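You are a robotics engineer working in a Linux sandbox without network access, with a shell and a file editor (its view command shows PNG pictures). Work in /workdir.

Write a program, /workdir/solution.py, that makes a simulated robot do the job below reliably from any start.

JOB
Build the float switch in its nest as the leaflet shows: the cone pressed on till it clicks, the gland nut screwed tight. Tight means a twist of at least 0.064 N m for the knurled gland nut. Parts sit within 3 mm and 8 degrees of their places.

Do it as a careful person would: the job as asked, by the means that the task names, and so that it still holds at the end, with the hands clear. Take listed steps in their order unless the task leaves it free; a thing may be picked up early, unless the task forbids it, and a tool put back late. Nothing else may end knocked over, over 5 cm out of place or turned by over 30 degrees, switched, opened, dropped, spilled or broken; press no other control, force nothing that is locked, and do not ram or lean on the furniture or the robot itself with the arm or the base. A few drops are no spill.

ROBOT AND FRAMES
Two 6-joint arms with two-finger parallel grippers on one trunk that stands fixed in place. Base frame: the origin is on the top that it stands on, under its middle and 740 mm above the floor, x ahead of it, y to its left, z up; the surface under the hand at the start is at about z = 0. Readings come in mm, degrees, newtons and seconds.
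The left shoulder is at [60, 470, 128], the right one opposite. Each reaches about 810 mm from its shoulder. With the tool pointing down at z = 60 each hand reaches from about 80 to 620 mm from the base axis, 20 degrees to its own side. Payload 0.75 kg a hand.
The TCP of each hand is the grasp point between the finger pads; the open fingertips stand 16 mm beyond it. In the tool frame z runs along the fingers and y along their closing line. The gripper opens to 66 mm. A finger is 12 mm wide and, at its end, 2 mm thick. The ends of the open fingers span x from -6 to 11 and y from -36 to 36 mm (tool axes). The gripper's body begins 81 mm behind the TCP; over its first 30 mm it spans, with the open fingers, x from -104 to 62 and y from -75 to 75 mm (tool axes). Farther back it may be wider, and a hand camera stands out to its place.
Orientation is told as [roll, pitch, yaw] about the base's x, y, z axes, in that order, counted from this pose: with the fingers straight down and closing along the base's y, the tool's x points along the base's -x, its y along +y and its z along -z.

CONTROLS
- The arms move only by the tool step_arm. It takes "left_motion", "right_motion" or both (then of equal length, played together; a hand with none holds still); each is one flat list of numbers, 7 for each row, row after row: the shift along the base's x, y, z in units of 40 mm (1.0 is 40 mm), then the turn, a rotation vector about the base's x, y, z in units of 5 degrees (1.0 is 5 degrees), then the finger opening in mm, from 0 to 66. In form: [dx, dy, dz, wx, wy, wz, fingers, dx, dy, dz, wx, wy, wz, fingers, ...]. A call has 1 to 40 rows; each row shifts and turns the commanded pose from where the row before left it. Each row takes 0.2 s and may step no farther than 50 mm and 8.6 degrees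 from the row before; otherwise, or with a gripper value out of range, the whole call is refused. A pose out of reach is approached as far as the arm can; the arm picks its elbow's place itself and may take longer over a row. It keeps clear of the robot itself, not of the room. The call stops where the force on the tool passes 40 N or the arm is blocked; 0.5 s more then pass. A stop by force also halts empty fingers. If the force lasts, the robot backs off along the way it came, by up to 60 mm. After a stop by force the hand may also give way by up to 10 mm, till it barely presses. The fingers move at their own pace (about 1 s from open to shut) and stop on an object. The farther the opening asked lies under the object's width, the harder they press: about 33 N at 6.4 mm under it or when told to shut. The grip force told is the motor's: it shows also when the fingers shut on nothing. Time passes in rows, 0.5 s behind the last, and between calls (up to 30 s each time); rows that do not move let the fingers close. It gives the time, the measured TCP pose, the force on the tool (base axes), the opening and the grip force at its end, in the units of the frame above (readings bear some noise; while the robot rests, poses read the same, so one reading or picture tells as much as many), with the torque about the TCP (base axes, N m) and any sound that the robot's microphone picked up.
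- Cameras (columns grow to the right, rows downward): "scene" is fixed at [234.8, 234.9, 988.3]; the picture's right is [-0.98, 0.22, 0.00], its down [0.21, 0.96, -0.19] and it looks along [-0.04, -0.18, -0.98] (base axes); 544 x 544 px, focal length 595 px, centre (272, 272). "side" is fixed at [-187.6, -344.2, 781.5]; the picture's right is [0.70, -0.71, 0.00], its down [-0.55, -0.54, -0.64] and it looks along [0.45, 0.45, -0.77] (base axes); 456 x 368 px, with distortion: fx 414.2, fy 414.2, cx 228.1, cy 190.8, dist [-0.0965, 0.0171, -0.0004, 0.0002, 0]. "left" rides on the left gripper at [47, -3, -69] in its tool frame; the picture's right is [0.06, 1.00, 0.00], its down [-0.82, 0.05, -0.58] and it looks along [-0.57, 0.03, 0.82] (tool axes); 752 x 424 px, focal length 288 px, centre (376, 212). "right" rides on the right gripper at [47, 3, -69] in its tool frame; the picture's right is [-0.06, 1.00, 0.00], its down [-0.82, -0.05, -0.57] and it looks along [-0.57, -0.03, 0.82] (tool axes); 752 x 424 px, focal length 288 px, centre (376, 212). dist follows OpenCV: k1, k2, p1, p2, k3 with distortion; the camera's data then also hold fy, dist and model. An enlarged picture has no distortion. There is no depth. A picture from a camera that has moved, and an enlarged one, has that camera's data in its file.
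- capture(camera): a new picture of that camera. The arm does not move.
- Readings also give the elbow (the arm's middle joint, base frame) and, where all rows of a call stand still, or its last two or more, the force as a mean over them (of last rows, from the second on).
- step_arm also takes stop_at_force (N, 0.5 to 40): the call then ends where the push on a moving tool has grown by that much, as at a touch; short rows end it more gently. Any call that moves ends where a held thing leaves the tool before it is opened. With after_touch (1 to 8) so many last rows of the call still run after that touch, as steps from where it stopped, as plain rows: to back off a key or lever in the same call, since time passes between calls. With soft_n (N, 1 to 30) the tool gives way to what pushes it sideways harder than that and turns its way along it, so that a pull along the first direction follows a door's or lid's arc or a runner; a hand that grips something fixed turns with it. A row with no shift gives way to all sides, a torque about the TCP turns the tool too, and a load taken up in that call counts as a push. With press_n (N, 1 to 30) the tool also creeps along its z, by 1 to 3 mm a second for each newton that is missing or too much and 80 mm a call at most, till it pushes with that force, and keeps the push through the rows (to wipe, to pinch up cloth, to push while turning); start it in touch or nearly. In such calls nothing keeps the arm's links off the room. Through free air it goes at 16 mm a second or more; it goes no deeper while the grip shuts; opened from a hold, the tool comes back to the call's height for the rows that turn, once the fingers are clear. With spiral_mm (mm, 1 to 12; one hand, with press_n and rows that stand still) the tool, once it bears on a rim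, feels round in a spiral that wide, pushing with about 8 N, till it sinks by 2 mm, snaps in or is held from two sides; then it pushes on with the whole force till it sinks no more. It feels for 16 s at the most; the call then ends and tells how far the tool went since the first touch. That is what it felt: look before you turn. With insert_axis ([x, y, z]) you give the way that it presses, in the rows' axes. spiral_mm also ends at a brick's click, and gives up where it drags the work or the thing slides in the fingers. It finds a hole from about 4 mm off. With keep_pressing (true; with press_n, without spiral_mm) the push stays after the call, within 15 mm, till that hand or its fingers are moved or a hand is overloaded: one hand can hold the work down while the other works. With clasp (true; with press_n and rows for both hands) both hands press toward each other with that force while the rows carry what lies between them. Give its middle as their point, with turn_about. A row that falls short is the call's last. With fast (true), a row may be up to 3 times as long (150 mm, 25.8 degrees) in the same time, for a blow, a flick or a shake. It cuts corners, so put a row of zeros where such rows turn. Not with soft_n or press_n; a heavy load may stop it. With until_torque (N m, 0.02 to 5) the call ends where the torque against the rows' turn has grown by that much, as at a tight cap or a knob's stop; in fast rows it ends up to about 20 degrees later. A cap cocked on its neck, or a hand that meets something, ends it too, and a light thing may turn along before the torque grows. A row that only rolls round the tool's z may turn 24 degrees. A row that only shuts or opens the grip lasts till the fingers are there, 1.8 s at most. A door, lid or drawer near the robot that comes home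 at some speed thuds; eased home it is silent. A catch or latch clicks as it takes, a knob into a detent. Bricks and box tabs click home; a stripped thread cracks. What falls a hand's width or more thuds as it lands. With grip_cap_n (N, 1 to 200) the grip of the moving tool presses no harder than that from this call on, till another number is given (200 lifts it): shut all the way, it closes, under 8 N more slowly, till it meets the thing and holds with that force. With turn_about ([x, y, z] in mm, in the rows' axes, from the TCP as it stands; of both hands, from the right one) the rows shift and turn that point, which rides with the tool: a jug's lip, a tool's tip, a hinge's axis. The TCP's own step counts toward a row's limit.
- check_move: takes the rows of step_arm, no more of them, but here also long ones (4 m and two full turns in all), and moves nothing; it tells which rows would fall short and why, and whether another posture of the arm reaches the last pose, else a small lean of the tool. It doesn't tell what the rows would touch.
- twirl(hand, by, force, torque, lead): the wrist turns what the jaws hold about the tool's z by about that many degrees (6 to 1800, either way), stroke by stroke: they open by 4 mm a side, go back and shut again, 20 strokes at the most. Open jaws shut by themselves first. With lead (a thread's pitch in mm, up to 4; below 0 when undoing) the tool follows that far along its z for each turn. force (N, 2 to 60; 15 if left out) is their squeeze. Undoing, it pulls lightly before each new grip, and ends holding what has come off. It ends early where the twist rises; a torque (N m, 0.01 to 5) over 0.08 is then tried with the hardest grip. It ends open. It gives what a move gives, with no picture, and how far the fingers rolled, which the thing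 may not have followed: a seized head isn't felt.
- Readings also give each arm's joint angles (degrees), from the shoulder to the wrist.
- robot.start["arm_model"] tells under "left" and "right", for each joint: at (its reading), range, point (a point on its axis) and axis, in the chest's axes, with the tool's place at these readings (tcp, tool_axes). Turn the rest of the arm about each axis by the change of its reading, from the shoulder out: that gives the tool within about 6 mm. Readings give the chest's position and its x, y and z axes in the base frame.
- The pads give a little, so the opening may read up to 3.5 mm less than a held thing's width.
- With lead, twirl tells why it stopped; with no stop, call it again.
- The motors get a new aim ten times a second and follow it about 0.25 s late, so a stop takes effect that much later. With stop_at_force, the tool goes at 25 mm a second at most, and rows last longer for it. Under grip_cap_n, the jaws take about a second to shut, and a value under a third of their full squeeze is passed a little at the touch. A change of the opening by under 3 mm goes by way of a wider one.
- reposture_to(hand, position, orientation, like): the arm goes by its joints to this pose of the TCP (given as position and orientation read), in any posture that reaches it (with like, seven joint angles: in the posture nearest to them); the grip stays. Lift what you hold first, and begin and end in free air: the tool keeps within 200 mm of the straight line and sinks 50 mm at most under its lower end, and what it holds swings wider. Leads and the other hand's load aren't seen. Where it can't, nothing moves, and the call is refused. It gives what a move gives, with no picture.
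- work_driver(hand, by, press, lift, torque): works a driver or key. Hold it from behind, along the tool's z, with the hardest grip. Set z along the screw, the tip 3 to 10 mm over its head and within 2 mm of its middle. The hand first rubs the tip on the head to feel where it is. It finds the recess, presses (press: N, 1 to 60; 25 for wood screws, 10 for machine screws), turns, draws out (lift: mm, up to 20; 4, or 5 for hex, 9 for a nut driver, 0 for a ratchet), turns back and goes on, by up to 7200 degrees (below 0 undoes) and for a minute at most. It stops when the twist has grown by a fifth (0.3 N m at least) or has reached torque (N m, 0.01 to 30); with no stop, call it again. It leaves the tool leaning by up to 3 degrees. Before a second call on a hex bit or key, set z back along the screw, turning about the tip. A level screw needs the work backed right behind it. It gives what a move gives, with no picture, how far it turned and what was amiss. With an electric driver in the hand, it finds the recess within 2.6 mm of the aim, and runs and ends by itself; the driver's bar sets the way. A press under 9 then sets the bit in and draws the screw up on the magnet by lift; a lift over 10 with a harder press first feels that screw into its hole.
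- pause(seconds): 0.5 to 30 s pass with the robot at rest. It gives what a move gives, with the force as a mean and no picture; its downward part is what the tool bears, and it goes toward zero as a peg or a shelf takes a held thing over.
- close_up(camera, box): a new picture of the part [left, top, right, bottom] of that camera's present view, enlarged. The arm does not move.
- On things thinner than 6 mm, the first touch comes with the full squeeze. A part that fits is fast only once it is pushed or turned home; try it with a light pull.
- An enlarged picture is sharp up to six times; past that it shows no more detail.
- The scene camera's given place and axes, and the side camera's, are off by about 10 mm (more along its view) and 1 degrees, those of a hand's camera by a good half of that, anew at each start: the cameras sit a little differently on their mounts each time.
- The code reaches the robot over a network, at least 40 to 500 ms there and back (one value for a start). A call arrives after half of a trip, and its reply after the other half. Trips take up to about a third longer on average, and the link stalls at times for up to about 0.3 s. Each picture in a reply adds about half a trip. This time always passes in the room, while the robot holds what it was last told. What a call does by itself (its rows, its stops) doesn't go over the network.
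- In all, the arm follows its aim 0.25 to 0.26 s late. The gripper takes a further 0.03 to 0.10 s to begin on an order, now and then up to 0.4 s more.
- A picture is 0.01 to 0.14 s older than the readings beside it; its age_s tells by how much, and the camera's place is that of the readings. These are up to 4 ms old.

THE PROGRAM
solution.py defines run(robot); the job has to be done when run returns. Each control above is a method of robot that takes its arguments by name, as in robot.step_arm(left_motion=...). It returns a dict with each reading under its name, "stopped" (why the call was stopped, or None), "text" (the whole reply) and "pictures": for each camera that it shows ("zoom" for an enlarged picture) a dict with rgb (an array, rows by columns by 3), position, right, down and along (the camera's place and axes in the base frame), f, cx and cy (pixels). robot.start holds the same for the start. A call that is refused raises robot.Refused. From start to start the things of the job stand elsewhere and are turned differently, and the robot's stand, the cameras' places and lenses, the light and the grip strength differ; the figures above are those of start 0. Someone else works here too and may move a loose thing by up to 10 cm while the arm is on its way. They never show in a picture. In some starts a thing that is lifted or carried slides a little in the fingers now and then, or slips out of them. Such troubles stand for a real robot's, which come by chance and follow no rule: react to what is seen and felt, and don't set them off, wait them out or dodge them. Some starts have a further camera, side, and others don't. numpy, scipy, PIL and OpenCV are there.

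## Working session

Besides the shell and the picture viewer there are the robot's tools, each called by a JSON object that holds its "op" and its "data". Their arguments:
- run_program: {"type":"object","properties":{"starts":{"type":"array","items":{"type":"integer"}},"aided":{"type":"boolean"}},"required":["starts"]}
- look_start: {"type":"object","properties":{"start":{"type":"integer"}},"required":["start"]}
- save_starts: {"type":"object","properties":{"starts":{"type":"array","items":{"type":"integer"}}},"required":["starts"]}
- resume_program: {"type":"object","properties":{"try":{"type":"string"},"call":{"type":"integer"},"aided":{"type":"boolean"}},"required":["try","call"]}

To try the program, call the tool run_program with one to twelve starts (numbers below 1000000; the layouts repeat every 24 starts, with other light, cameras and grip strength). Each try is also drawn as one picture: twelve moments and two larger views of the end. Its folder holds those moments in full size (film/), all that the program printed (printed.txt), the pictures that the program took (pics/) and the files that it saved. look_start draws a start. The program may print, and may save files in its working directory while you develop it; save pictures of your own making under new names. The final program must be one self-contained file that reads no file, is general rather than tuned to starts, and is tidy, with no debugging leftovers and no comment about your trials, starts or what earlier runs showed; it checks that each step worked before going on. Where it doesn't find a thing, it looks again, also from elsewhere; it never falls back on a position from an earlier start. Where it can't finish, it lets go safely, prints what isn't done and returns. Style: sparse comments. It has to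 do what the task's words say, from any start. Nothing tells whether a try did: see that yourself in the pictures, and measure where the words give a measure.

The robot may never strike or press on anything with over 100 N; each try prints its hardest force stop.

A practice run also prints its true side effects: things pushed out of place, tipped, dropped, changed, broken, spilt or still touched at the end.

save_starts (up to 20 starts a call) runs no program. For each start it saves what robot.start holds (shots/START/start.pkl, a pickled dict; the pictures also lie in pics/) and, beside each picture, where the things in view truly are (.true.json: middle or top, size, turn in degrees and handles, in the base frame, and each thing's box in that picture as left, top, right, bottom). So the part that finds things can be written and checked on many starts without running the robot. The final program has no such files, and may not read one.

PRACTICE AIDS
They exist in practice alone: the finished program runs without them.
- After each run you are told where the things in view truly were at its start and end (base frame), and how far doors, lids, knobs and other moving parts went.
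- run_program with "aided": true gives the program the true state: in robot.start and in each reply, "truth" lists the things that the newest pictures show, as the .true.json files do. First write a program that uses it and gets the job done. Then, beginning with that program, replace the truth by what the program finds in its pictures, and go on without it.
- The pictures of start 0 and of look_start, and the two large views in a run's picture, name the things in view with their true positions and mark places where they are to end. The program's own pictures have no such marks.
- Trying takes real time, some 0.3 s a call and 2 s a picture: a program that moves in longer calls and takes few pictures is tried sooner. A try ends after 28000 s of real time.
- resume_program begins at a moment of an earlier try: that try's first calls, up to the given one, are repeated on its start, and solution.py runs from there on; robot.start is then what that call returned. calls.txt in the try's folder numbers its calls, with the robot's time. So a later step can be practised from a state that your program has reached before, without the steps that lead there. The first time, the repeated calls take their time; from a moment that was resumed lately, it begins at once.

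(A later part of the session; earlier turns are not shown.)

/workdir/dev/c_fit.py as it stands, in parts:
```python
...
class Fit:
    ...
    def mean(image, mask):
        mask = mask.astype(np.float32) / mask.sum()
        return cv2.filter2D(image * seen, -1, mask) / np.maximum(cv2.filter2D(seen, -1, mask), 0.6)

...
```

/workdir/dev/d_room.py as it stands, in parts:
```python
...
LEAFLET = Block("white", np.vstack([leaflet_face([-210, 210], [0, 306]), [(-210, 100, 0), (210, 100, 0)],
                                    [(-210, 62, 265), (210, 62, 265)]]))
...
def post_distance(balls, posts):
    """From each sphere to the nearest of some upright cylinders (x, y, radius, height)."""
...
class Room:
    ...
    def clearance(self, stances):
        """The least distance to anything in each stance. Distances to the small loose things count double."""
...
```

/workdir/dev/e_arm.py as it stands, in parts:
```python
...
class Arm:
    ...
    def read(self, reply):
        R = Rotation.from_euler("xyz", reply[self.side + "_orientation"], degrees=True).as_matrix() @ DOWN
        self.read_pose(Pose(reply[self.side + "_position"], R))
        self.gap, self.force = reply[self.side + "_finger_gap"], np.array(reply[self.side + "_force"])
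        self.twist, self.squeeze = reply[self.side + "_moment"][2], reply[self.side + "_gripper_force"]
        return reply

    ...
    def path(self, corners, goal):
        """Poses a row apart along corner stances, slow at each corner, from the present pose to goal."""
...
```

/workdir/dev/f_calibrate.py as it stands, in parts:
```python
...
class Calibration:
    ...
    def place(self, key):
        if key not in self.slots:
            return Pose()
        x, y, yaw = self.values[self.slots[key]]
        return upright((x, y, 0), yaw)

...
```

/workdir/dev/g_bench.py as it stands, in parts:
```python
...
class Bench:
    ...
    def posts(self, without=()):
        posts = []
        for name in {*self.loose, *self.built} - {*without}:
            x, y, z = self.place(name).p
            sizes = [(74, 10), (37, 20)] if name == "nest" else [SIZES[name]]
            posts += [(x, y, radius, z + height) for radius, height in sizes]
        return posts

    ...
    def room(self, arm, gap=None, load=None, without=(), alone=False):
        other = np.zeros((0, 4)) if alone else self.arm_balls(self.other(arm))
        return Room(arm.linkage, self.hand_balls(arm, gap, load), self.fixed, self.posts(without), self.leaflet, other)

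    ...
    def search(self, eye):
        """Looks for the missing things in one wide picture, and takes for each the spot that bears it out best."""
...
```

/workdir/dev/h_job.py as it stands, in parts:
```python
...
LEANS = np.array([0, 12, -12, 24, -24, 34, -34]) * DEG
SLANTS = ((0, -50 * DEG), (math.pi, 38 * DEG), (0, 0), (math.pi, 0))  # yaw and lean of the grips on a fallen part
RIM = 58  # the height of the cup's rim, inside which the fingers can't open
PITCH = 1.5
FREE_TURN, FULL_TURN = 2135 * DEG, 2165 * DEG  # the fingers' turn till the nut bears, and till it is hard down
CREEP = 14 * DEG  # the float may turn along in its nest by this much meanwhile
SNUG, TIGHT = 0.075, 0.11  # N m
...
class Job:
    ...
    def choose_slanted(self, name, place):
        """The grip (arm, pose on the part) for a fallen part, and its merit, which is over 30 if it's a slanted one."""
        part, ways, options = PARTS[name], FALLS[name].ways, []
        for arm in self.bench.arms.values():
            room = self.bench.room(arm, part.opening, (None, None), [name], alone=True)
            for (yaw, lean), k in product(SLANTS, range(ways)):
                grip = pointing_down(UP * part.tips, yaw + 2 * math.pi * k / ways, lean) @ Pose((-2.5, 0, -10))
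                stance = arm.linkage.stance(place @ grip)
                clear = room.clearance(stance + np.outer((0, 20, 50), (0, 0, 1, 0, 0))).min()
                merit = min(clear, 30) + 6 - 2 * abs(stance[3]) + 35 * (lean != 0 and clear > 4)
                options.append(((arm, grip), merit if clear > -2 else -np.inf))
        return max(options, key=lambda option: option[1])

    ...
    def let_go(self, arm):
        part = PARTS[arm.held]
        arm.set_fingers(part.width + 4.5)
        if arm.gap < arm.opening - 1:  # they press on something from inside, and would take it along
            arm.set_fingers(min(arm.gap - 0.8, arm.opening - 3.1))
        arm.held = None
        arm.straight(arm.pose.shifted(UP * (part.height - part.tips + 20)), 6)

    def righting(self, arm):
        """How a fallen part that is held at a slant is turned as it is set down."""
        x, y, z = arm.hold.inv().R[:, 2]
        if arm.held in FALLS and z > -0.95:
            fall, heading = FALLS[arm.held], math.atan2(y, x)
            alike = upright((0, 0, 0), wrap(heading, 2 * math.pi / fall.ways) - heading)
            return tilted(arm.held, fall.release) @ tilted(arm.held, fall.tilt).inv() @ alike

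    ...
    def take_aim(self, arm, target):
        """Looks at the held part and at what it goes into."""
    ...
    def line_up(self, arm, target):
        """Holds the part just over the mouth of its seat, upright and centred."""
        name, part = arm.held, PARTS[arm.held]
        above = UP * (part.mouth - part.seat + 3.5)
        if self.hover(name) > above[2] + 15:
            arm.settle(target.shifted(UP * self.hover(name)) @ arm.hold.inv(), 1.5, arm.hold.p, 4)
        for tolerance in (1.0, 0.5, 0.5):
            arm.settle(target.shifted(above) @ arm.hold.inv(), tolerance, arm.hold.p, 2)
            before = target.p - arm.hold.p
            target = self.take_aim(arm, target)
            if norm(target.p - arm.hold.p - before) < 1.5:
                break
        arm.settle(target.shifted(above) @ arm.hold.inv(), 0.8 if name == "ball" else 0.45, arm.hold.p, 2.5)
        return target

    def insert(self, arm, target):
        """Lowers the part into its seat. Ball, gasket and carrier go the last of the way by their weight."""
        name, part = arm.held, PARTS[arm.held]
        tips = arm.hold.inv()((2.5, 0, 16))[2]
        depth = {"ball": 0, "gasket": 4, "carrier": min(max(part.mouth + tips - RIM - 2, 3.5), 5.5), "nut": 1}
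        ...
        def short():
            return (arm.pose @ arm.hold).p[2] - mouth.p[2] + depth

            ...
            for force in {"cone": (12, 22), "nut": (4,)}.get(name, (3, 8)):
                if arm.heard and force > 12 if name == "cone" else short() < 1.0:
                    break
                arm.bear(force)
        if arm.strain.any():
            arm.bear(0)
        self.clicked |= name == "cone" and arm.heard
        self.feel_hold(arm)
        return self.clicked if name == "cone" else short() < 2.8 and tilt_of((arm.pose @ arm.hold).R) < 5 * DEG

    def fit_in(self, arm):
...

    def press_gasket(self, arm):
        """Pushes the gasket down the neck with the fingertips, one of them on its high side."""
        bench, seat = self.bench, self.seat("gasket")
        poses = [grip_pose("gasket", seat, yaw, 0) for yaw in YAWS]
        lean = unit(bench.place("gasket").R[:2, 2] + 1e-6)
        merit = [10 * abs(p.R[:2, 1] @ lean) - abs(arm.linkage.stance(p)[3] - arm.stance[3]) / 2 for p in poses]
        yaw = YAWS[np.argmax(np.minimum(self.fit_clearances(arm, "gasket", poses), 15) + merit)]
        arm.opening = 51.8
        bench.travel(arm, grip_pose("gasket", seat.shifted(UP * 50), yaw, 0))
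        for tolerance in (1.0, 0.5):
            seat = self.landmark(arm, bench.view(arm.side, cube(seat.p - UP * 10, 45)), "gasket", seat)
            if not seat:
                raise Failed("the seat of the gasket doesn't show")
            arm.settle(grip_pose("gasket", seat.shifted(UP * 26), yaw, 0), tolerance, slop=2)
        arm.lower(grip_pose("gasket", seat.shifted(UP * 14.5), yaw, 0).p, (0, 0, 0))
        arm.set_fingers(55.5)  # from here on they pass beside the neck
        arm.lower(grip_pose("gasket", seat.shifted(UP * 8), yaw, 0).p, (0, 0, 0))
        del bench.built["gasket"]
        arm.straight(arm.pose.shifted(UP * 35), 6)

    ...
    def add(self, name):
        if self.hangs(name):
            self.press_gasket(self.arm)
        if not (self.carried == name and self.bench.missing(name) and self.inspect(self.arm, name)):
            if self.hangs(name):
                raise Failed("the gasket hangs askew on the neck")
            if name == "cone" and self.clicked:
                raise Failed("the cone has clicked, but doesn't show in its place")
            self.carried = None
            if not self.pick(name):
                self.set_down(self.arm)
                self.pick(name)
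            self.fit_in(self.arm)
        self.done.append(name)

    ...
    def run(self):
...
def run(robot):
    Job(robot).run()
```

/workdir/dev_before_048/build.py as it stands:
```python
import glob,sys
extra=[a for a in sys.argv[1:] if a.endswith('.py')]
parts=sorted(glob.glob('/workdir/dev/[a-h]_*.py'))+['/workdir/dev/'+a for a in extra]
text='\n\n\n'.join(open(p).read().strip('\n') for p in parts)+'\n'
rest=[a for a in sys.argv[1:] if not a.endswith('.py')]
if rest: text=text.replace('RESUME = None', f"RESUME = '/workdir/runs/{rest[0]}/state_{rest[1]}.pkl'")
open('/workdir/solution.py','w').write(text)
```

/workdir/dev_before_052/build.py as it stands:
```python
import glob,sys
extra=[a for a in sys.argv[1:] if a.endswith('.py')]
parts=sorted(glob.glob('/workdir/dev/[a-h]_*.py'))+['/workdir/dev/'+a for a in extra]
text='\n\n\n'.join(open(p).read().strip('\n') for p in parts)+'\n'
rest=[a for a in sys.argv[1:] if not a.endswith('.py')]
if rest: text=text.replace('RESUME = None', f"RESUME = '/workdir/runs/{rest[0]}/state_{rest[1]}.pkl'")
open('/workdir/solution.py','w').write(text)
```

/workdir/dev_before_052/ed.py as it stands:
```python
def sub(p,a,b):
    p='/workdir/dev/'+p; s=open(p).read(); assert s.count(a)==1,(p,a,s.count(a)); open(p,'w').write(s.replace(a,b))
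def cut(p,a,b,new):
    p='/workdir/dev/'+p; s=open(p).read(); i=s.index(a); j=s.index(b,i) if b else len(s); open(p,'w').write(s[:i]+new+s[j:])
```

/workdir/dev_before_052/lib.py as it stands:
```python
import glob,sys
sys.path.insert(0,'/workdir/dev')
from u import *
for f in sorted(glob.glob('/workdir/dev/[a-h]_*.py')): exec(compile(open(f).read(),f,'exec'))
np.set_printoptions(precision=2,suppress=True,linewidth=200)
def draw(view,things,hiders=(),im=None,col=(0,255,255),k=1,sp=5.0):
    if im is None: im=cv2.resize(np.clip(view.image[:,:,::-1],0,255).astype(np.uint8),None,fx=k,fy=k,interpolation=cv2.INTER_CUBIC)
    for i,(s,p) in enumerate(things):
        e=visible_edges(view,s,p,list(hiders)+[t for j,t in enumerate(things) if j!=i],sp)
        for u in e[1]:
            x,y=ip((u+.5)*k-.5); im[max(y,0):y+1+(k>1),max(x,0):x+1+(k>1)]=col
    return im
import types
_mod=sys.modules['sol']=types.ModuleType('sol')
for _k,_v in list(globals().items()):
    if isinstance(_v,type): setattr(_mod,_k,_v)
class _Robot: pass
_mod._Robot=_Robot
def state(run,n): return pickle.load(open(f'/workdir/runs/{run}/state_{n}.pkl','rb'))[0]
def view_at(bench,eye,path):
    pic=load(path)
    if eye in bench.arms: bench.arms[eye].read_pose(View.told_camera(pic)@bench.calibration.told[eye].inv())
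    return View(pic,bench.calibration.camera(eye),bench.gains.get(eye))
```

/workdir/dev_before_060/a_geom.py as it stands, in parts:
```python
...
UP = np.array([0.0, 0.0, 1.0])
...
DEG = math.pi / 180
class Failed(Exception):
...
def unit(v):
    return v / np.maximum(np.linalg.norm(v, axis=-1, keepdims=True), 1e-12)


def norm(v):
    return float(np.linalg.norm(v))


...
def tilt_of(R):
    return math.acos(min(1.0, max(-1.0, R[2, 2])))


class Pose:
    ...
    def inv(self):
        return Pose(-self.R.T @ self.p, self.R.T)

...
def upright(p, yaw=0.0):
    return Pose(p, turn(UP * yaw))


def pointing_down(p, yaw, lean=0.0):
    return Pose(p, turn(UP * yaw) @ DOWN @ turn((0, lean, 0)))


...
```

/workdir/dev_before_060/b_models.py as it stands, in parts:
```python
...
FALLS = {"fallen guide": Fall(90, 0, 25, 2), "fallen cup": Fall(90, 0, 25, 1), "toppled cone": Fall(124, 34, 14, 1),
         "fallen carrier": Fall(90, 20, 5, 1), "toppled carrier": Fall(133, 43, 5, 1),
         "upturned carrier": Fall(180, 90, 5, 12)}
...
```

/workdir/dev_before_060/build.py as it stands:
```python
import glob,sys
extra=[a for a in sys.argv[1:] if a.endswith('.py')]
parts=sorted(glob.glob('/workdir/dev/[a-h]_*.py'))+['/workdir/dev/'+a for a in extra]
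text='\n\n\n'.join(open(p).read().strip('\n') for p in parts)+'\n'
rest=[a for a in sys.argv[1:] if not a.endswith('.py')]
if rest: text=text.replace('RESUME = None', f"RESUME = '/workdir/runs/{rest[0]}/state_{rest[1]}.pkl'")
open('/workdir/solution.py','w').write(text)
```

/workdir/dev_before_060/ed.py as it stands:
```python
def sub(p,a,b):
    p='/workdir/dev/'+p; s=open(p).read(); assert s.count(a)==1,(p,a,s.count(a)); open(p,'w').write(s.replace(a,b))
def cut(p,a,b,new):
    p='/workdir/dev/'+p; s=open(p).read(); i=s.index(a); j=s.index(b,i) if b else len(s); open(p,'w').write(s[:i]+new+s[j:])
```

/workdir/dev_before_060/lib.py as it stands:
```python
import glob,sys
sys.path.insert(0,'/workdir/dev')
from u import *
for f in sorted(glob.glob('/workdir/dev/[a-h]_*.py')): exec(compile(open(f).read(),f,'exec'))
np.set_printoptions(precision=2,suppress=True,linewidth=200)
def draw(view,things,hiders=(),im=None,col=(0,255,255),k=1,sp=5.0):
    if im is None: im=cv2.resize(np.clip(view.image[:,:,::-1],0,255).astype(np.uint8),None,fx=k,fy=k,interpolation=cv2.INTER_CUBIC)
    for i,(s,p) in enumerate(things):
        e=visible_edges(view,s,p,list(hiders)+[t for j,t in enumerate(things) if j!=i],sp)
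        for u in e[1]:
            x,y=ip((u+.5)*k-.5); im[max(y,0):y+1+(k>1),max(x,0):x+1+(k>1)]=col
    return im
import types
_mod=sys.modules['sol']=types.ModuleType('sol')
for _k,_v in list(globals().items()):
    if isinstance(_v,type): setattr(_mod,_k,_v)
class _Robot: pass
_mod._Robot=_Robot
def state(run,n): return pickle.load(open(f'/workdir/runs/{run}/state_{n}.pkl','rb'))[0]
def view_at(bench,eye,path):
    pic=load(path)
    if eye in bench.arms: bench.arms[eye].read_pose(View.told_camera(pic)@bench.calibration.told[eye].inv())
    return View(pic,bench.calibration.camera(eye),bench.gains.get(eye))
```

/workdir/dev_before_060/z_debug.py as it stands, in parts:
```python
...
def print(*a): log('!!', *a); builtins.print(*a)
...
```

```bash
cd /workdir; cat > /tmp/e.py <<'EOF'
exec(open('/workdir/dev/ed.py').read())
f='h_job.py'
sub(f,'''        return self.clicked if name == "cone" else short() < 2.8 and tilt_of((arm.pose @ arm.hold).R) < 5 * DEG
''','''        level = tilt_of((arm.pose @ arm.hold).R) < (10 if name == "gasket" else 5) * DEG
        return self.clicked if name == "cone" else short() < 2.8 and level
''')
sub(f,'''            target = self.take_aim(arm, target)
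        else:
            raise Failed(f"the {part.title} doesn't go home")
        self.let_go(arm)
''','''            target = self.take_aim(arm, target)
            if tilt_of((arm.pose @ arm.hold).R) > 15 * DEG:
                raise Failed(f"the {part.title} has swivelled in the fingers")
        else:
            raise Failed(f"the {part.title} doesn't go home")
        left_at = arm.pose @ arm.hold
        self.let_go(arm)
        if name == "gasket" and left_at.p[2] > target.p[2] + 7:
            self.press_gasket(arm, left_at)
''')
sub(f,'def press_gasket(self, arm):','def press_gasket(self, arm, place):')
sub(f,'''lean = unit(bench.place("gasket").R[:2, 2] + 1e-6)''','''lean = unit(place.R[:2, 2] + 1e-6)''')
sub(f,'''        del bench.built["gasket"]
''','''        bench.built.pop("gasket", None)
''')
sub(f,'''            self.press_gasket(self.arm)
''','''            self.press_gasket(self.arm, self.bench.place(name))
''')
sub(f,'CREEP = 14 * DEG','CREEP = 17 * DEG')
EOF
python3 /tmp/e.py
cat > dev/t26.py <<'EOF'
exec(open('/workdir/dev/lib.py').read())
import re,os
from multiprocessing import Pool
def one(run):
    t=open(f'/workdir/runs/{run}/log.txt').read()
    m=re.search(r'== \(guide\) #(\d+)',t)
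    try: job=state(run,int(m[1]))
    except Exception as e: return []
    b=job.bench; p0=b.place('guide').p; del b.loose['guide']; rng=np.random.default_rng(0); out=[]
    nest=b.place('nest')
    while len(out)<40:
        a,r,yaw=rng.uniform(0,6.28),rng.uniform(30,110),rng.uniform(0,6.28)
        pl=upright(p0+[r*math.cos(a),r*math.sin(a),0],yaw)
        pts=pl([(x,0,14) for x in(-25,-12,0,12,25)]); balls=np.column_stack([pts*[1,1,0],np.full(5,14)])
        loc=abs(nest.inv()(pts))
        if post_distance(balls,b.posts(['nest'])+b.fixed).min()<3 or (np.maximum(loc[:,0]-55,loc[:,1]-50)<15).any(): continue
        if ((b.leaflet.inv()(pts)@LEAFLET.planes[:,:3].T+LEAFLET.planes[:,3]).max(1)<16).any(): continue
        mer=job.choose_slanted('fallen guide',pl)[1]
        out.append((run[9:],mer,norm(pl.p-nest.p),norm(pl.p),post_distance(balls,b.posts(['nest'])).min(),(b.leaflet.inv()(pts)@LEAFLET.planes[:,:3].T+LEAFLET.planes[:,3]).max(1).min()))
    return out
runs=[os.path.basename(os.path.dirname(f)) for f in sorted(glob.glob('/workdir/runs/04[79]_*/log.txt'))]
with Pool(4) as p: R=sum(p.map(one,runs),[])
m=np.array([r[1] for r in R]); print(len(R),'slanted',(m>36).mean(),'vertical',((m<=36)&np.isfinite(m)).mean(),'none',np.isinf(m).mean())
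print('; '.join(f"{r[0]} n{r[2]:.0f} m{r[3]:.0f} p{r[4]:.0f} l{r[5]:.0f}" for r in R if np.isinf(r[1]))[:2500])
EOF
python3 dev/t26.py
```

```text
multiprocessing.pool.RemoteTraceback: 
"""
Traceback (most recent call last):
  File "/workdir/dev/t26.py", line 9, in one
    b=job.bench; p0=b.place('guide').p; del b.loose['guide']; rng=np.random.default_rng(0); out=[]
                                            ~~~~~~~^^^^^^^^^
KeyError: 'guide'
"""

The above exception was the direct cause of the following exception:

Traceback (most recent call last):
  File "/workdir/dev/t26.py", line 22, in <module>
    with Pool(4) as p: R=sum(p.map(one,runs),[])
                             ~~~~~^^^^^^^^^^
KeyError: 'guide'
```

```bash
cd /workdir; sed -i "s/    b=job.bench; p0=/    if 'guide' not in job.bench.loose: return []\n    b=job.bench; p0=/" dev/t26.py; python3 dev/t26.py
```

```text
840 slanted 0.7857142857142857 vertical 0.14166666666666666 none 0.07261904761904762
402 n93 m141 p45 l155; 402 n145 m156 p85 l127; 402 n162 m148 p105 l98; 403 n87 m363 p16 l76; 403 n133 m383 p67 l19; 403 n257 m471 p188 l26; 403 n210 m439 p139 l18; 404 n83 m254 p28 l219; 404 n85 m211 p26 l219; 404 n80 m312 p36 l140; 405 n177 m191 p3 l87; 405 n312 m297 p73 l18; 405 n122 m115 p58 l96; 405 n328 m310 p89 l19; 406 n241 m201 p5 l88; 406 n191 m228 p4 l226; 407 n276 m373 p55 l168; 407 n316 m419 p39 l192; 407 n290 m386 p55 l170; 407 n282 m350 p121 l112; 408 n160 m81 p74 l131; 408 n90 m207 p29 l180; 408 n75 m163 p22 l174; 408 n96 m188 p49 l196; 409 n238 m317 p6 l256; 410 n272 m440 p56 l328; 401 n212 m273 p12 l114; 401 n314 m344 p111 l44; 401 n304 m340 p80 l56; 411 n94 m178 p13 l118; 411 n73 m133 p28 l121; 411 n107 m71 p40 l157; 411 n97 m133 p51 l100; 412 n187 m163 p125 l85; 412 n154 m126 p97 l92; 413 n201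 m79 p12 l116; 413 n268 m116 p130 l21; 413 n241 m90 p97 l21; 413 n273 m174 p6 l166; 415 n86 m104 p17 l170; 415 n85 m92 p11 l160; 415 n165 m105 p12 l145; 415 n74 m179 p28 l243; 419 n195 m118 p8 l98; 419 n76 m254 p28 l134; 419 n154 m125 p10 l74; 419 n148 m95 p50 l19; 419 n89 m155 p44 l39; 419 n143 m102 p52 l16; 420 n205 m94 p14 l86; 420 n89 m111 p38 l186; 420 n199 m76 p23 l67; 420 n84 m99 p40 l172; 420 n203 m93 p3 l93; 420 n94 m125 p41 l194; 420 n203 m78 p27 l60; 421 n143 m139 p75 l104; 421 n94 m189 p27 l232; 421 n128 m207 p9 l223; 421 n111 m73 p46 l78; 421 n146 m220 p8 l216
```

```bash
cd /workdir; cat > /tmp/e.py <<'EOF'
exec(open('/workdir/dev/ed.py').read())
f='h_job.py'
sub(f,'''SLANTS = ((0, -50 * DEG), (math.pi, 38 * DEG), (0, 0), (math.pi, 0))  # yaw and lean of the grips on a fallen part
''','''SLANTS = ((0, -50), (180, 38), *product((0, 180), (0, 24, -24)))  # yaw and lean of the grips on a fallen part
''')
cut(f,'''                grip = pointing_down(UP * part.tips, yaw + 2''','''                options.append(((arm, grip)''','''                slanted = abs(lean) > 30
                grip = pointing_down(UP * part.tips, (yaw + 360 * k / ways) * DEG, lean * DEG)
                grip = grip @ Pose((-2.5, 0, -10 if slanted else -13))
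                stance = arm.linkage.stance(place @ grip)
                clear = room.clearance(stance + np.outer((0, 20, 50), (0, 0, 1, 0, 0))).min()
                merit = min(clear, 30) + 6 - 2 * abs(stance[3]) + (35 * (clear > 4) if slanted else -abs(lean) / 8)
''')
sub(f,'if arm.held in FALLS and z > -0.95:','if arm.held in FALLS and z > -math.cos(31 * DEG):')
EOF
python3 /tmp/e.py; python3 dev/t26.py
```

```text
840 slanted 0.7857142857142857 vertical 0.17857142857142858 none 0.03571428571428571
402 n162 m148 p105 l98; 403 n210 m439 p139 l18; 405 n312 m297 p73 l18; 405 n328 m310 p89 l19; 406 n241 m201 p5 l88; 406 n191 m228 p4 l226; 407 n282 m350 p121 l112; 408 n160 m81 p74 l131; 409 n238 m317 p6 l256; 410 n272 m440 p56 l328; 401 n212 m273 p12 l114; 411 n107 m71 p40 l157; 412 n187 m163 p125 l85; 412 n154 m126 p97 l92; 413 n201 m79 p12 l116; 413 n268 m116 p130 l21; 413 n241 m90 p97 l21; 413 n273 m174 p6 l166; 415 n165 m105 p12 l145; 419 n195 m118 p8 l98; 419 n154 m125 p10 l74; 419 n143 m102 p52 l16; 420 n205 m94 p14 l86; 420 n199 m76 p23 l67; 420 n203 m93 p3 l93; 420 n203 m78 p27 l60; 421 n143 m139 p75 l104; 421 n128 m207 p9 l223; 421 n111 m73 p46 l78; 421 n146 m220 p8 l216
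```

```bash
cd /workdir; python3 dev/build.py z_debug.py; awk 'length>120 {print FILENAME": "FNR": "length}' dev/[a-h]_*.py
```

```text
(no output)
```

{"op": "run_program", "data": {"starts": [446,447,448,449,450,451,452,453,454,455,456,457]}}

```text
start 446: the program ran to its end; ended at 555 s after 322 calls; force stops 0; side effects: none; picture: runs/065_start446/film.png
truly, at the start (base frame, mm): float cup middle [285.0, 260.0, 25.0], turned 25.0 degrees; ball guide middle [179.0, 295.0, 25.0], turned -131.0 degrees; steel ball middle [232.0, 315.0, 10.0], turned -70.0 degrees; microswitch carrier middle [432.0, 295.0, 13.0], turned 115.0 degrees; float gasket middle [231.0, 66.0, 4.0], turned -146.0 degrees; float cone middle [129.0, -77.0, 30.0], turned 17.0 degrees; knurled gland nut middle [50.0, 114.0, 11.0], turned -27.0 degrees; ball rest middle [332.0, 403.0, 6.0], turned -135.0 degrees
truly, at the end (base frame, mm): float cup middle [198.0, 198.0, 33.0], turned -6.0 degrees; ball guide middle [198.0, 198.0, 36.0], turned -151.0 degrees; steel ball middle [197.0, 198.0, 21.0], turned -102.0 degrees; microswitch carrier middle [197.0, 198.0, 66.0], turned 49.0 degrees; float gasket middle [198.0, 198.0, 46.0], turned -159.0 degrees; float cone middle [198.0, 198.0, 80.0], turned 25.0 degrees; knurled gland nut middle [198.0, 198.0, 111.0], turned -10.0 degrees; ball rest middle [332.0, 403.0, 6.0], turned -135.0 degrees

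start 447: the program ran to its end; ended at 663 s after 384 calls; force stops 0; side effects: none; picture: runs/065_start447/film.png
truly, at the start (base frame, mm): float cup middle [85.0, -72.0, 25.0], turned 126.0 degrees; ball guide middle [-29.0, -82.0, 25.0], turned -73.0 degrees; steel ball middle [133.0, -219.0, 10.0], turned 127.0 degrees; microswitch carrier middle [233.0, 54.0, 13.0], turned 109.0 degrees; float gasket middle [362.0, 219.0, 4.0], turned 34.0 degrees; float cone middle [227.0, 221.0, 30.0], turned -110.0 degrees; knurled gland nut middle [178.0, 112.0, 11.0], turned -160.0 degrees; ball rest middle [21.0, -191.0, 6.0], turned 45.0 degrees; leaflet middle [-72.0, 202.0, 133.0], turned 49.0 degrees
truly, at the end (base frame, mm): float cup middle [156.0, 14.0, 33.0], turned 100.0 degrees; ball guide middle [157.0, 14.0, 36.0], turned -96.0 degrees; steel ball middle [157.0, 14.0, 21.0], turned 119.0 degrees; microswitch carrier middle [157.0, 14.0, 66.0], turned 48.0 degrees; float gasket middle [156.0, 14.0, 46.0], turned 70.0 degrees; float cone middle [156.0, 14.0, 80.0], turned -147.0 degrees; knurled gland nut middle [156.0, 14.0, 111.0], turned 174.0 degrees; leaflet middle [-72.0, 202.0, 133.0], turned 49.0 degrees
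Mishap: the gasket isn't where it was. Trying again.

start 448: the program ran to its end; ended at 596 s after 385 calls; force stops 0; side effects: none; picture: runs/065_start448/film.png
truly, at the start (base frame, mm): float cup middle [155.0, -76.0, 25.0], turned -41.0 degrees; ball guide middle [-36.0, -226.0, 25.0], turned 136.0 degrees; steel ball middle [40.0, -91.0, 10.0], turned -3.0 degrees; microswitch carrier middle [183.0, -301.0, 13.0], turned -25.0 degrees; float gasket middle [74.0, 219.0, 4.0], turned 102.0 degrees; float cone middle [135.0, 309.0, 30.0], turned 11.0 degrees; knurled gland nut middle [20.0, 141.0, 11.0], turned 65.0 degrees; ball rest middle [150.0, -220.0, 6.0], turned 90.0 degrees
truly, at the end (base frame, mm): float cup middle [100.0, 19.0, 33.0], turned -6.0 degrees; ball guide middle [100.0, 19.0, 36.0], turned 74.0 degrees; steel ball middle [99.0, 20.0, 21.0], turned 84.0 degrees; microswitch carrier middle [100.0, 19.0, 66.0], turned -91.0 degrees; float gasket middle [100.0, 20.0, 46.0], turned 104.0 degrees; float cone middle [100.0, 19.0, 80.0], turned -25.0 degrees; knurled gland nut middle [100.0, 19.0, 111.0], turned 58.0 degrees; ball rest middle [150.0, -220.0, 6.0], turned 90.0 degrees
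Mishap: the cup isn't where it was. Trying again.

start 449: the program ran to its end; ended at 893 s after 676 calls; force stops 0; side effects: none; picture: runs/065_start449/film.png
truly, at the start (base frame, mm): float cup middle [69.0, -173.0, 25.0], turned -7.0 degrees; ball guide middle [-72.0, -262.0, 25.0], turned 162.0 degrees; steel ball middle [170.0, -220.0, 10.0], turned 122.0 degrees; microswitch carrier middle [53.0, -293.0, 13.0], turned 158.0 degrees; float gasket middle [198.0, 250.0, 4.0], turned 50.0 degrees; float cone middle [15.0, 198.0, 30.0], turned 57.0 degrees; knurled gland nut middle [172.0, 143.0, 11.0], turned -127.0 degrees; ball rest middle [150.0, -320.0, 6.0], turned 90.0 degrees
truly, at the end (base frame, mm): float cup middle [100.0, -81.0, 33.0], turned -68.0 degrees; ball guide middle [100.0, -81.0, 36.0], turned 124.0 degrees; steel ball middle [100.0, -81.0, 21.0], turned 53.0 degrees; microswitch carrier middle [100.0, -81.0, 66.0], turned 108.0 degrees; float gasket middle [200.0, 147.0, 15.0], turned 87.0 degrees; float cone middle [15.0, 198.0, 30.0], turned 57.0 degrees; knurled gland nut middle [172.0, 143.0, 11.0], turned -127.0 degrees; ball rest middle [150.0, -320.0, 6.0], turned 90.0 degrees; leaflet middle [-212.0, -48.0, 133.0], turned 88.0 degrees
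Mishap: the left arm was stopped on its way. Trying again.
Mishap: the gasket has slipped out of the fingers. Trying again.
Mishap: the gasket isn't to be seen. Trying again.
Mishap: the gasket isn't where it was. Trying again.
Mishap: the gasket isn't to be seen. Trying again.
Mishap: the gasket isn't to be seen. Trying again.
Mishap: the gasket isn't to be seen. Trying again.
Giving up: the gasket isn't to be seen. Not done: fitting the gasket, fitting the cone, fitting the gland nut, tightening the gland nut.

start 450: the program ran to its end; ended at 725 s after 426 calls; force stops 0; side effects: none; picture: runs/065_start450/film.png
truly, at the start (base frame, mm): float cup middle [244.0, -20.0, 25.0], turned -177.0 degrees; ball guide middle [96.0, -155.0, 25.0], turned -39.0 degrees; steel ball middle [334.0, -233.0, 10.0], turned -161.0 degrees; microswitch carrier middle [175.0, -115.0, 13.0], turned -137.0 degrees; float gasket middle [92.0, 92.0, 4.0], turned 58.0 degrees; float cone middle [66.0, 285.0, 30.0], turned -119.0 degrees; knurled gland nut middle [235.0, 176.0, 11.0], turned -27.0 degrees; ball rest middle [150.0, -270.0, 6.0], turned 90.0 degrees
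truly, at the end (base frame, mm): float cup middle [100.0, -30.0, 33.0], turned -27.0 degrees; ball guide middle [100.0, -30.0, 36.0], turned -104.0 degrees; steel ball middle [99.0, -29.0, 21.0], turned -154.0 degrees; microswitch carrier middle [100.0, -29.0, 66.0], turned -90.0 degrees; float gasket middle [100.0, -30.0, 46.0], turned -22.0 degrees; float cone middle [100.0, -30.0, 80.0], turned -138.0 degrees; knurled gland nut middle [100.0, -30.0, 111.0], turned -75.0 degrees; ball rest middle [150.0, -270.0, 6.0], turned 90.0 degrees
Mishap: the cup isn't where it was. Trying again.

start 451: the program ran to its end; ended at 538 s after 325 calls; force stops 0; side effects: none; picture: runs/065_start451/film.png
truly, at the start (base frame, mm): float cup middle [153.0, 262.0, 25.0], turned 130.0 degrees; ball guide middle [377.0, 226.0, 25.0], turned 151.0 degrees; steel ball middle [259.0, 285.0, 10.0], turned 78.0 degrees; microswitch carrier middle [195.0, 408.0, 13.0], turned -179.0 degrees; float gasket middle [74.0, 185.0, 4.0], turned 58.0 degrees; float cone middle [-24.0, 121.0, 30.0], turned -90.0 degrees; knurled gland nut middle [53.0, 84.0, 11.0], turned -19.0 degrees; ball rest middle [332.0, 403.0, 6.0], turned -135.0 degrees; leaflet middle [256.0, -19.0, 133.0], turned -146.0 degrees
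truly, at the end (base frame, mm): float cup middle [198.0, 197.0, 33.0], turned 112.0 degrees; ball guide middle [198.0, 197.0, 36.0], turned 102.0 degrees; steel ball middle [198.0, 197.0, 21.0], turned 38.0 degrees; microswitch carrier middle [198.0, 197.0, 66.0], turned 44.0 degrees; float gasket middle [198.0, 198.0, 46.0], turned 59.0 degrees; float cone middle [198.0, 197.0, 80.0], turned -70.0 degrees; knurled gland nut middle [198.0, 197.0, 111.0], turned -8.0 degrees; ball rest middle [332.0, 403.0, 6.0], turned -135.0 degrees

start 452: the program ran to its end; ended at 730 s after 359 calls; force stops 0; side effects: none; picture: runs/065_start452/film.png
truly, at the start (base frame, mm): float cup middle [400.0, 392.0, 25.0], turned -139.0 degrees; ball guide middle [208.0, 226.0, 25.0], turned -116.0 degrees; steel ball middle [384.0, 135.0, 10.0], turned 48.0 degrees; microswitch carrier middle [380.0, 200.0, 13.0], turned 28.0 degrees; float gasket middle [58.0, 108.0, 4.0], turned -97.0 degrees; float cone middle [-107.0, -45.0, 30.0], turned 77.0 degrees; knurled gland nut middle [126.0, 34.0, 11.0], turned -170.0 degrees; ball rest middle [332.0, 332.0, 6.0], turned -135.0 degrees; leaflet middle [293.0, -134.0, 133.0], turned -143.0 degrees
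truly, at the end (base frame, mm): float cup middle [198.0, 128.0, 33.0], turned 142.0 degrees; ball guide middle [197.0, 128.0, 36.0], turned -140.0 degrees; microswitch carrier middle [197.0, 128.0, 66.0], turned -136.0 degrees; float gasket middle [197.0, 128.0, 46.0], turned -95.0 degrees; float cone middle [198.0, 128.0, 80.0], turned 98.0 degrees; knurled gland nut middle [198.0, 128.0, 111.0], turned 179.0 degrees; ball rest middle [332.0, 332.0, 6.0], turned -135.0 degrees; leaflet middle [293.0, -134.0, 133.0], turned -143.0 degrees

start 453: the program ran to its end; ended at 642 s after 379 calls; force stops 0; side effects: none; picture: runs/065_start453/film.png
truly, at the start (base frame, mm): float cup middle [91.0, -166.0, 25.0], turned 92.0 degrees; ball guide middle [-34.0, -211.0, 25.0], turned 119.0 degrees; steel ball middle [22.0, -219.0, 10.0], turned -19.0 degrees; microswitch carrier middle [233.0, -183.0, 13.0], turned 165.0 degrees; float gasket middle [215.0, 35.0, 4.0], turned -77.0 degrees; float cone middle [20.0, 190.0, 30.0], turned -136.0 degrees; knurled gland nut middle [155.0, 125.0, 11.0], turned 105.0 degrees; ball rest middle [150.0, -270.0, 6.0], turned 90.0 degrees
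truly, at the end (base frame, mm): float cup middle [100.0, -30.0, 33.0], turned -152.0 degrees; ball guide middle [100.0, -30.0, 36.0], turned -104.0 degrees; steel ball middle [100.0, -30.0, 21.0], turned 148.0 degrees; microswitch carrier middle [100.0, -30.0, 66.0], turned -87.0 degrees; float gasket middle [100.0, -30.0, 46.0], turned 104.0 degrees; float cone middle [100.0, -30.0, 80.0], turned 21.0 degrees; knurled gland nut middle [100.0, -30.0, 111.0], turned -119.0 degrees; ball rest middle [150.0, -270.0, 6.0], turned 90.0 degrees

start 454: the program ran to its end; ended at 594 s after 375 calls; force stops 0; side effects: none; picture: runs/065_start454/film.png
truly, at the start (base frame, mm): float cup middle [6.0, -110.0, 25.0], turned -127.0 degrees; ball guide middle [-67.0, -146.0, 25.0], turned -96.0 degrees; steel ball middle [14.0, -201.0, 10.0], turned 5.0 degrees; microswitch carrier middle [-174.0, -160.0, 13.0], turned 14.0 degrees; float gasket middle [318.0, -38.0, 4.0], turned 56.0 degrees; float cone middle [419.0, 65.0, 30.0], turned 79.0 degrees; knurled gland nut middle [172.0, 222.0, 11.0], turned -7.0 degrees
truly, at the end (base frame, mm): float cup middle [85.0, -57.0, 33.0], turned -165.0 degrees; ball guide middle [85.0, -57.0, 36.0], turned 27.0 degrees; steel ball middle [84.0, -56.0, 21.0], turned -147.0 degrees; microswitch carrier middle [85.0, -57.0, 66.0], turned 43.0 degrees; float gasket middle [85.0, -57.0, 46.0], turned 52.0 degrees; float cone middle [85.0, -57.0, 80.0], turned -20.0 degrees; knurled gland nut middle [85.0, -57.0, 111.0], turned -45.0 degrees

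start 455: the program ran to its end; ended at 472 s after 307 calls; force stops 0; side effects: none; picture: runs/065_start455/film.png
truly, at the start (base frame, mm): float cup middle [110.0, -56.0, 25.0], turned 130.0 degrees; ball guide middle [160.0, 285.0, 25.0], turned -83.0 degrees; steel ball middle [192.0, -115.0, 10.0], turned -170.0 degrees; microswitch carrier middle [281.0, 21.0, 13.0], turned 50.0 degrees; float gasket middle [118.0, 161.0, 4.0], turned 167.0 degrees; float cone middle [263.0, 357.0, 30.0], turned 177.0 degrees; knurled gland nut middle [217.0, 149.0, 11.0], turned 64.0 degrees; ball rest middle [200.0, -170.0, 6.0], turned 90.0 degrees
truly, at the end (base frame, mm): float cup middle [150.0, 69.0, 33.0], turned 119.0 degrees; ball guide middle [150.0, 69.0, 36.0], turned -113.0 degrees; steel ball middle [150.0, 69.0, 21.0], turned 172.0 degrees; microswitch carrier middle [150.0, 69.0, 66.0], turned 87.0 degrees; float gasket middle [150.0, 70.0, 46.0], turned 148.0 degrees; float cone middle [150.0, 69.0, 80.0], turned 107.0 degrees; knurled gland nut middle [150.0, 69.0, 111.0], turned 34.0 degrees; ball rest middle [200.0, -170.0, 6.0], turned 90.0 degrees

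start 456: the program ran to its end; ended at 607 s after 375 calls; force stops 0; side effects: none; picture: runs/065_start456/film.png
truly, at the start (base frame, mm): float cup middle [230.0, -70.0, 25.0], turned -125.0 degrees; ball guide middle [137.0, 66.0, 25.0], turned 42.0 degrees; steel ball middle [304.0, -17.0, 10.0], turned 100.0 degrees; microswitch carrier middle [237.0, -256.0, 13.0], turned -131.0 degrees; float gasket middle [90.0, 181.0, 4.0], turned -6.0 degrees; float cone middle [-107.0, 162.0, 30.0], turned 99.0 degrees; knurled gland nut middle [98.0, -134.0, 11.0], turned -139.0 degrees; ball rest middle [332.0, -191.0, 6.0], turned 135.0 degrees; leaflet middle [-70.0, -174.0, 133.0], turned 134.0 degrees
truly, at the end (base frame, mm): float cup middle [127.0, -56.0, 33.0], turned -133.0 degrees; ball guide middle [127.0, -56.0, 36.0], turned 25.0 degrees; steel ball middle [127.0, -56.0, 21.0], turned 137.0 degrees; microswitch carrier middle [127.0, -56.0, 66.0], turned -46.0 degrees; float gasket middle [127.0, -56.0, 46.0], turned -23.0 degrees; float cone middle [127.0, -56.0, 80.0], turned 110.0 degrees; knurled gland nut middle [127.0, -56.0, 111.0], turned -48.0 degrees; ball rest middle [332.0, -191.0, 6.0], turned 135.0 degrees

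start 457: the program ran to its end; ended at 787 s after 421 calls; force stops 0; side effects: none; picture: runs/065_start457/film.png
truly, at the start (base frame, mm): float cup middle [312.0, -120.0, 25.0], turned -115.0 degrees; ball guide middle [218.0, -295.0, 25.0], turned -90.0 degrees; steel ball middle [87.0, -127.0, 10.0], turned -94.0 degrees; microswitch carrier middle [39.0, -233.0, 13.0], turned 100.0 degrees; float gasket middle [124.0, 298.0, 4.0], turned 115.0 degrees; float cone middle [166.0, 113.0, 30.0], turned -84.0 degrees; knurled gland nut middle [100.0, 93.0, 11.0], turned -48.0 degrees; ball rest middle [150.0, -270.0, 6.0], turned 90.0 degrees
truly, at the end (base frame, mm): float cup middle [100.0, -30.0, 33.0], turned -132.0 degrees; ball guide middle [100.0, -30.0, 36.0], turned -77.0 degrees; steel ball middle [100.0, -30.0, 21.0], turned -161.0 degrees; microswitch carrier middle [100.0, -30.0, 66.0], turned -90.0 degrees; float gasket middle [101.0, -30.0, 46.0], turned 91.0 degrees; float cone middle [100.0, -30.0, 80.0], turned -113.0 degrees; knurled gland nut middle [100.0, -30.0, 111.0], turned -87.0 degrees; ball rest middle [150.0, -270.0, 6.0], turned 90.0 degrees
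```

```bash
cd /workdir; awk '/^== \(gasket\)/{g=1} g' runs/065_start449/log.txt | grep -v -e '^travel' -e '^choose' | head -60 | cut -c1-190
```

```text
== (gasket) #155 t268
   [52] gasket sup 0.49 n 350 loc 0.83 at [193.54 250.38   0.23] tilt [ 0.07 -0.25] yaw 1
settle([193.61 249.11  31.15], 2.00) -> None miss [ 1.48 -1.2  -0.95] [0.18 0.   0.38] #159(+1) t281
   [53] gasket sup 0.45 n 572 loc 0.85 at [193.97 250.48   0.14] tilt [0.14 0.15] yaw 1
settle([193.86 249.11  28.08], 1.20) -> None miss [0.85 0.17 0.63] [-0.42 -0.39  0.09] #161(+1) t282
settle([193.86 249.11  18.08], 0.90) -> None miss [-0.22  0.31  0.41] [-0.3  -0.32 -0.08] #163(+1) t285
set_fingers(0) -> None gap 58.7 sq 22.1 F [-3.3  5.3  0.3] z 17.9 #164(+1) t287
grasp(left, gasket, [193.86 250.61   0.08], 25) -> None  #165(+2) t289
pick(gasket) -> True gap 58.7 offsets [ 0.63  0.14  0.24  1.15  2.   -0.67] #165(+10) t289
== (left) #165 t289
   >> 166 ['stopped in row 12 (left hand): the held thing left the tool; the commanded pose is now the measured one']
fit_in(left) FAILED the left arm was stopped on its way #166 t292
add(gasket) FAILED the left arm was stopped on its way #166 t292
!! Mishap: the left arm was stopped on its way. Trying again.
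set_down(left) FAILED the gasket has slipped out of the fingers #167 t295
back_off() FAILED the gasket has slipped out of the fingers #167 t295
!! Mishap: the gasket has slipped out of the fingers. Trying again.
set_fingers(8.00) -> None gap 8.0 sq 0.0 F [ 2.6 -6.7 -1.5] z 135.4 #168(+1) t296
back_off() -> None  #169(+2) t298
== (gasket) #169 t298
   [54] cup sup 0.78 n 421 loc 0.00 at [100.38 -79.7    9.1 ] tilt [0.18 0.19] yaw -73
landmark(left, ., gasket, [ 99.69 -79.71  42.2 ]) -> [100.54 -79.53  43.13]  #171(+0) t303
   [55] gasket sup 0.31 n 138 loc 0.00 at [ 94.74 -75.54  35.61] tilt [ 14.42 -15.25] yaw -36
   [56] cup sup 0.78 n 429 loc 0.00 at [ 99.72 -79.71   8.94] tilt [0.05 0.25] yaw -73
landmark(left, ., gasket, [ 99.69 -79.71  42.2 ]) -> [ 99.76 -79.5   43.  ]  #173(+0) t310
   [57] gasket sup 0.22 n 50 loc 0.00 at [ 99.91 -78.16  37.26] tilt [  6.87 -15.88] yaw -57
   [58] cup sup 0.76 n 369 loc 0.00 at [ 99.58 -80.33   9.04] tilt [-0.05  0.39] yaw -73
landmark(left, ., gasket, [ 99.69 -79.71  42.2 ]) -> [ 99.53 -79.99  43.08]  #176(+0) t324
   [59] gasket sup 0.17 n 67 loc 0.00 at [ 97.4  -74.92  25.42] tilt [ 4.23 13.05] yaw -63
inspect(left, gasket) -> False  #176(+7) t324
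   [60] gasket sup 0.22 n 213 loc 0.48 at [193.21 152.41   0.06] tilt [ 0.25 -0.03] yaw 1
   [61] gasket sup 0.00 n 0 loc 0.15 at [-20.04 395.75   0.  ] tilt [0. 0.] yaw 0
   [62] gasket sup 0.00 n 0 loc 0.17 at [  69.9  -367.37    0.  ] tilt [0. 0.] yaw 0
   [63] gasket sup 0.00 n 0 loc 0.10 at [-127.9  421.     0. ] tilt [0. 0.] yaw 0
   [64] gasket sup 0.22 n 214 loc 0.49 at [192.84 152.36   0.01] tilt [ 0.19 -0.01] yaw -0
   [65] gasket sup 0.00 n 0 loc 0.15 at [-20.04 395.75   0.  ] tilt [0. 0.] yaw 0
   [66] gasket sup 0.00 n 0 loc 0.01 at [63.11  3.08  0.  ] tilt [0. 0.] yaw 0
   [67] gasket sup 0.00 n 0 loc 0.10 at [-127.9  421.     0. ] tilt [0. 0.] yaw 0
   [68] gasket sup 0.22 n 216 loc 0.50 at [195.7  151.59   0.71] tilt [ 0.2  -0.11] yaw 0
   [69] gasket sup 0.00 n 0 loc 0.15 at [-20.04 395.75   0.  ] tilt [0. 0.] yaw 0
   [70] gasket sup 0.00 n 0 loc 0.17 at [  69.9  -367.37    0.  ] tilt [0. 0.] yaw 0
   [71] gasket sup 0.00 n 0 loc 0.01 at [ 73.54 -17.64   0.  ] tilt [0. 0.] yaw 0
   [72] gasket sup 0.22 n 215 loc 0.49 at [192.9  152.38  -0.01] tilt [ 0.18 -0.  ] yaw 0
   [73] gasket sup 0.00 n 0 loc 0.15 at [-20.04 395.75   0.  ] tilt [0. 0.] yaw 0
   [74] gasket sup 0.00 n 0 loc 0.01 at [ 73.54 -17.64   0.  ] tilt [0. 0.] yaw 0
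   [75] gasket sup 0.00 n 0 loc 0.10 at [-127.9  421.     0. ] tilt [0. 0.] yaw 0
   [76] gasket sup 0.00 n 0 loc 0.09 at [429.6   32.98   0.  ] tilt [0. 0.] yaw 0
   [77] gasket sup 0.23 n 114 loc 0.41 at [197.59 142.39  -0.53] tilt [0.21 1.15] yaw -1
   [78] gasket sup 0.00 n 0 loc 0.10 at [118.45 -32.01   0.  ] tilt [0. 0.] yaw 0
   [79] gasket sup 0.00 n 0 loc 0.12 at [ 397.13 -164.23    0.  ] tilt [0. 0.] yaw 0
   [80] gasket sup 0.00 n 0 loc 0.15 at [60.84 -1.14  0.  ] tilt [0. 0.] yaw 0
   [81] gasket sup 0.00 n 0 loc 0.11 at [62.01  1.58  0.  ] tilt [0. 0.] yaw 0
   [82] gasket sup 0.00 n 0 loc 0.12 at [ 490.64 -295.01    0.  ] tilt [0. 0.] yaw 0
   [83] gasket sup 0.00 n 0 loc 0.09 at [-64.48  -9.69   0.  ] tilt [0. 0.] yaw 0
   [84] gasket sup 0.00 n 0 loc 0.12 at [157.33 123.34   0.  ] tilt [0. 0.] yaw 0
   [85] gasket sup 0.00 n 0 loc 0.06 at [-90.25  20.31   0.  ] tilt [0. 0.] yaw 0
   [86] gasket sup 0.19 n 148 loc 0.38 at [197.32 148.04  -1.44] tilt [ 1.13 -0.05] yaw -1
   [87] gasket sup 0.20 n 220 loc 0.42 at [194.79 143.7    0.04] tilt [1.07 0.49] yaw -0
   [88] gasket sup 0.00 n 0 loc 0.12 at [  30.47 -262.66    0.  ] tilt [0. 0.] yaw 0
   [89] gasket sup 0.00 n 0 loc 0.19 at [ 60.33 -36.95   0.  ] tilt [0. 0.] yaw 0
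```

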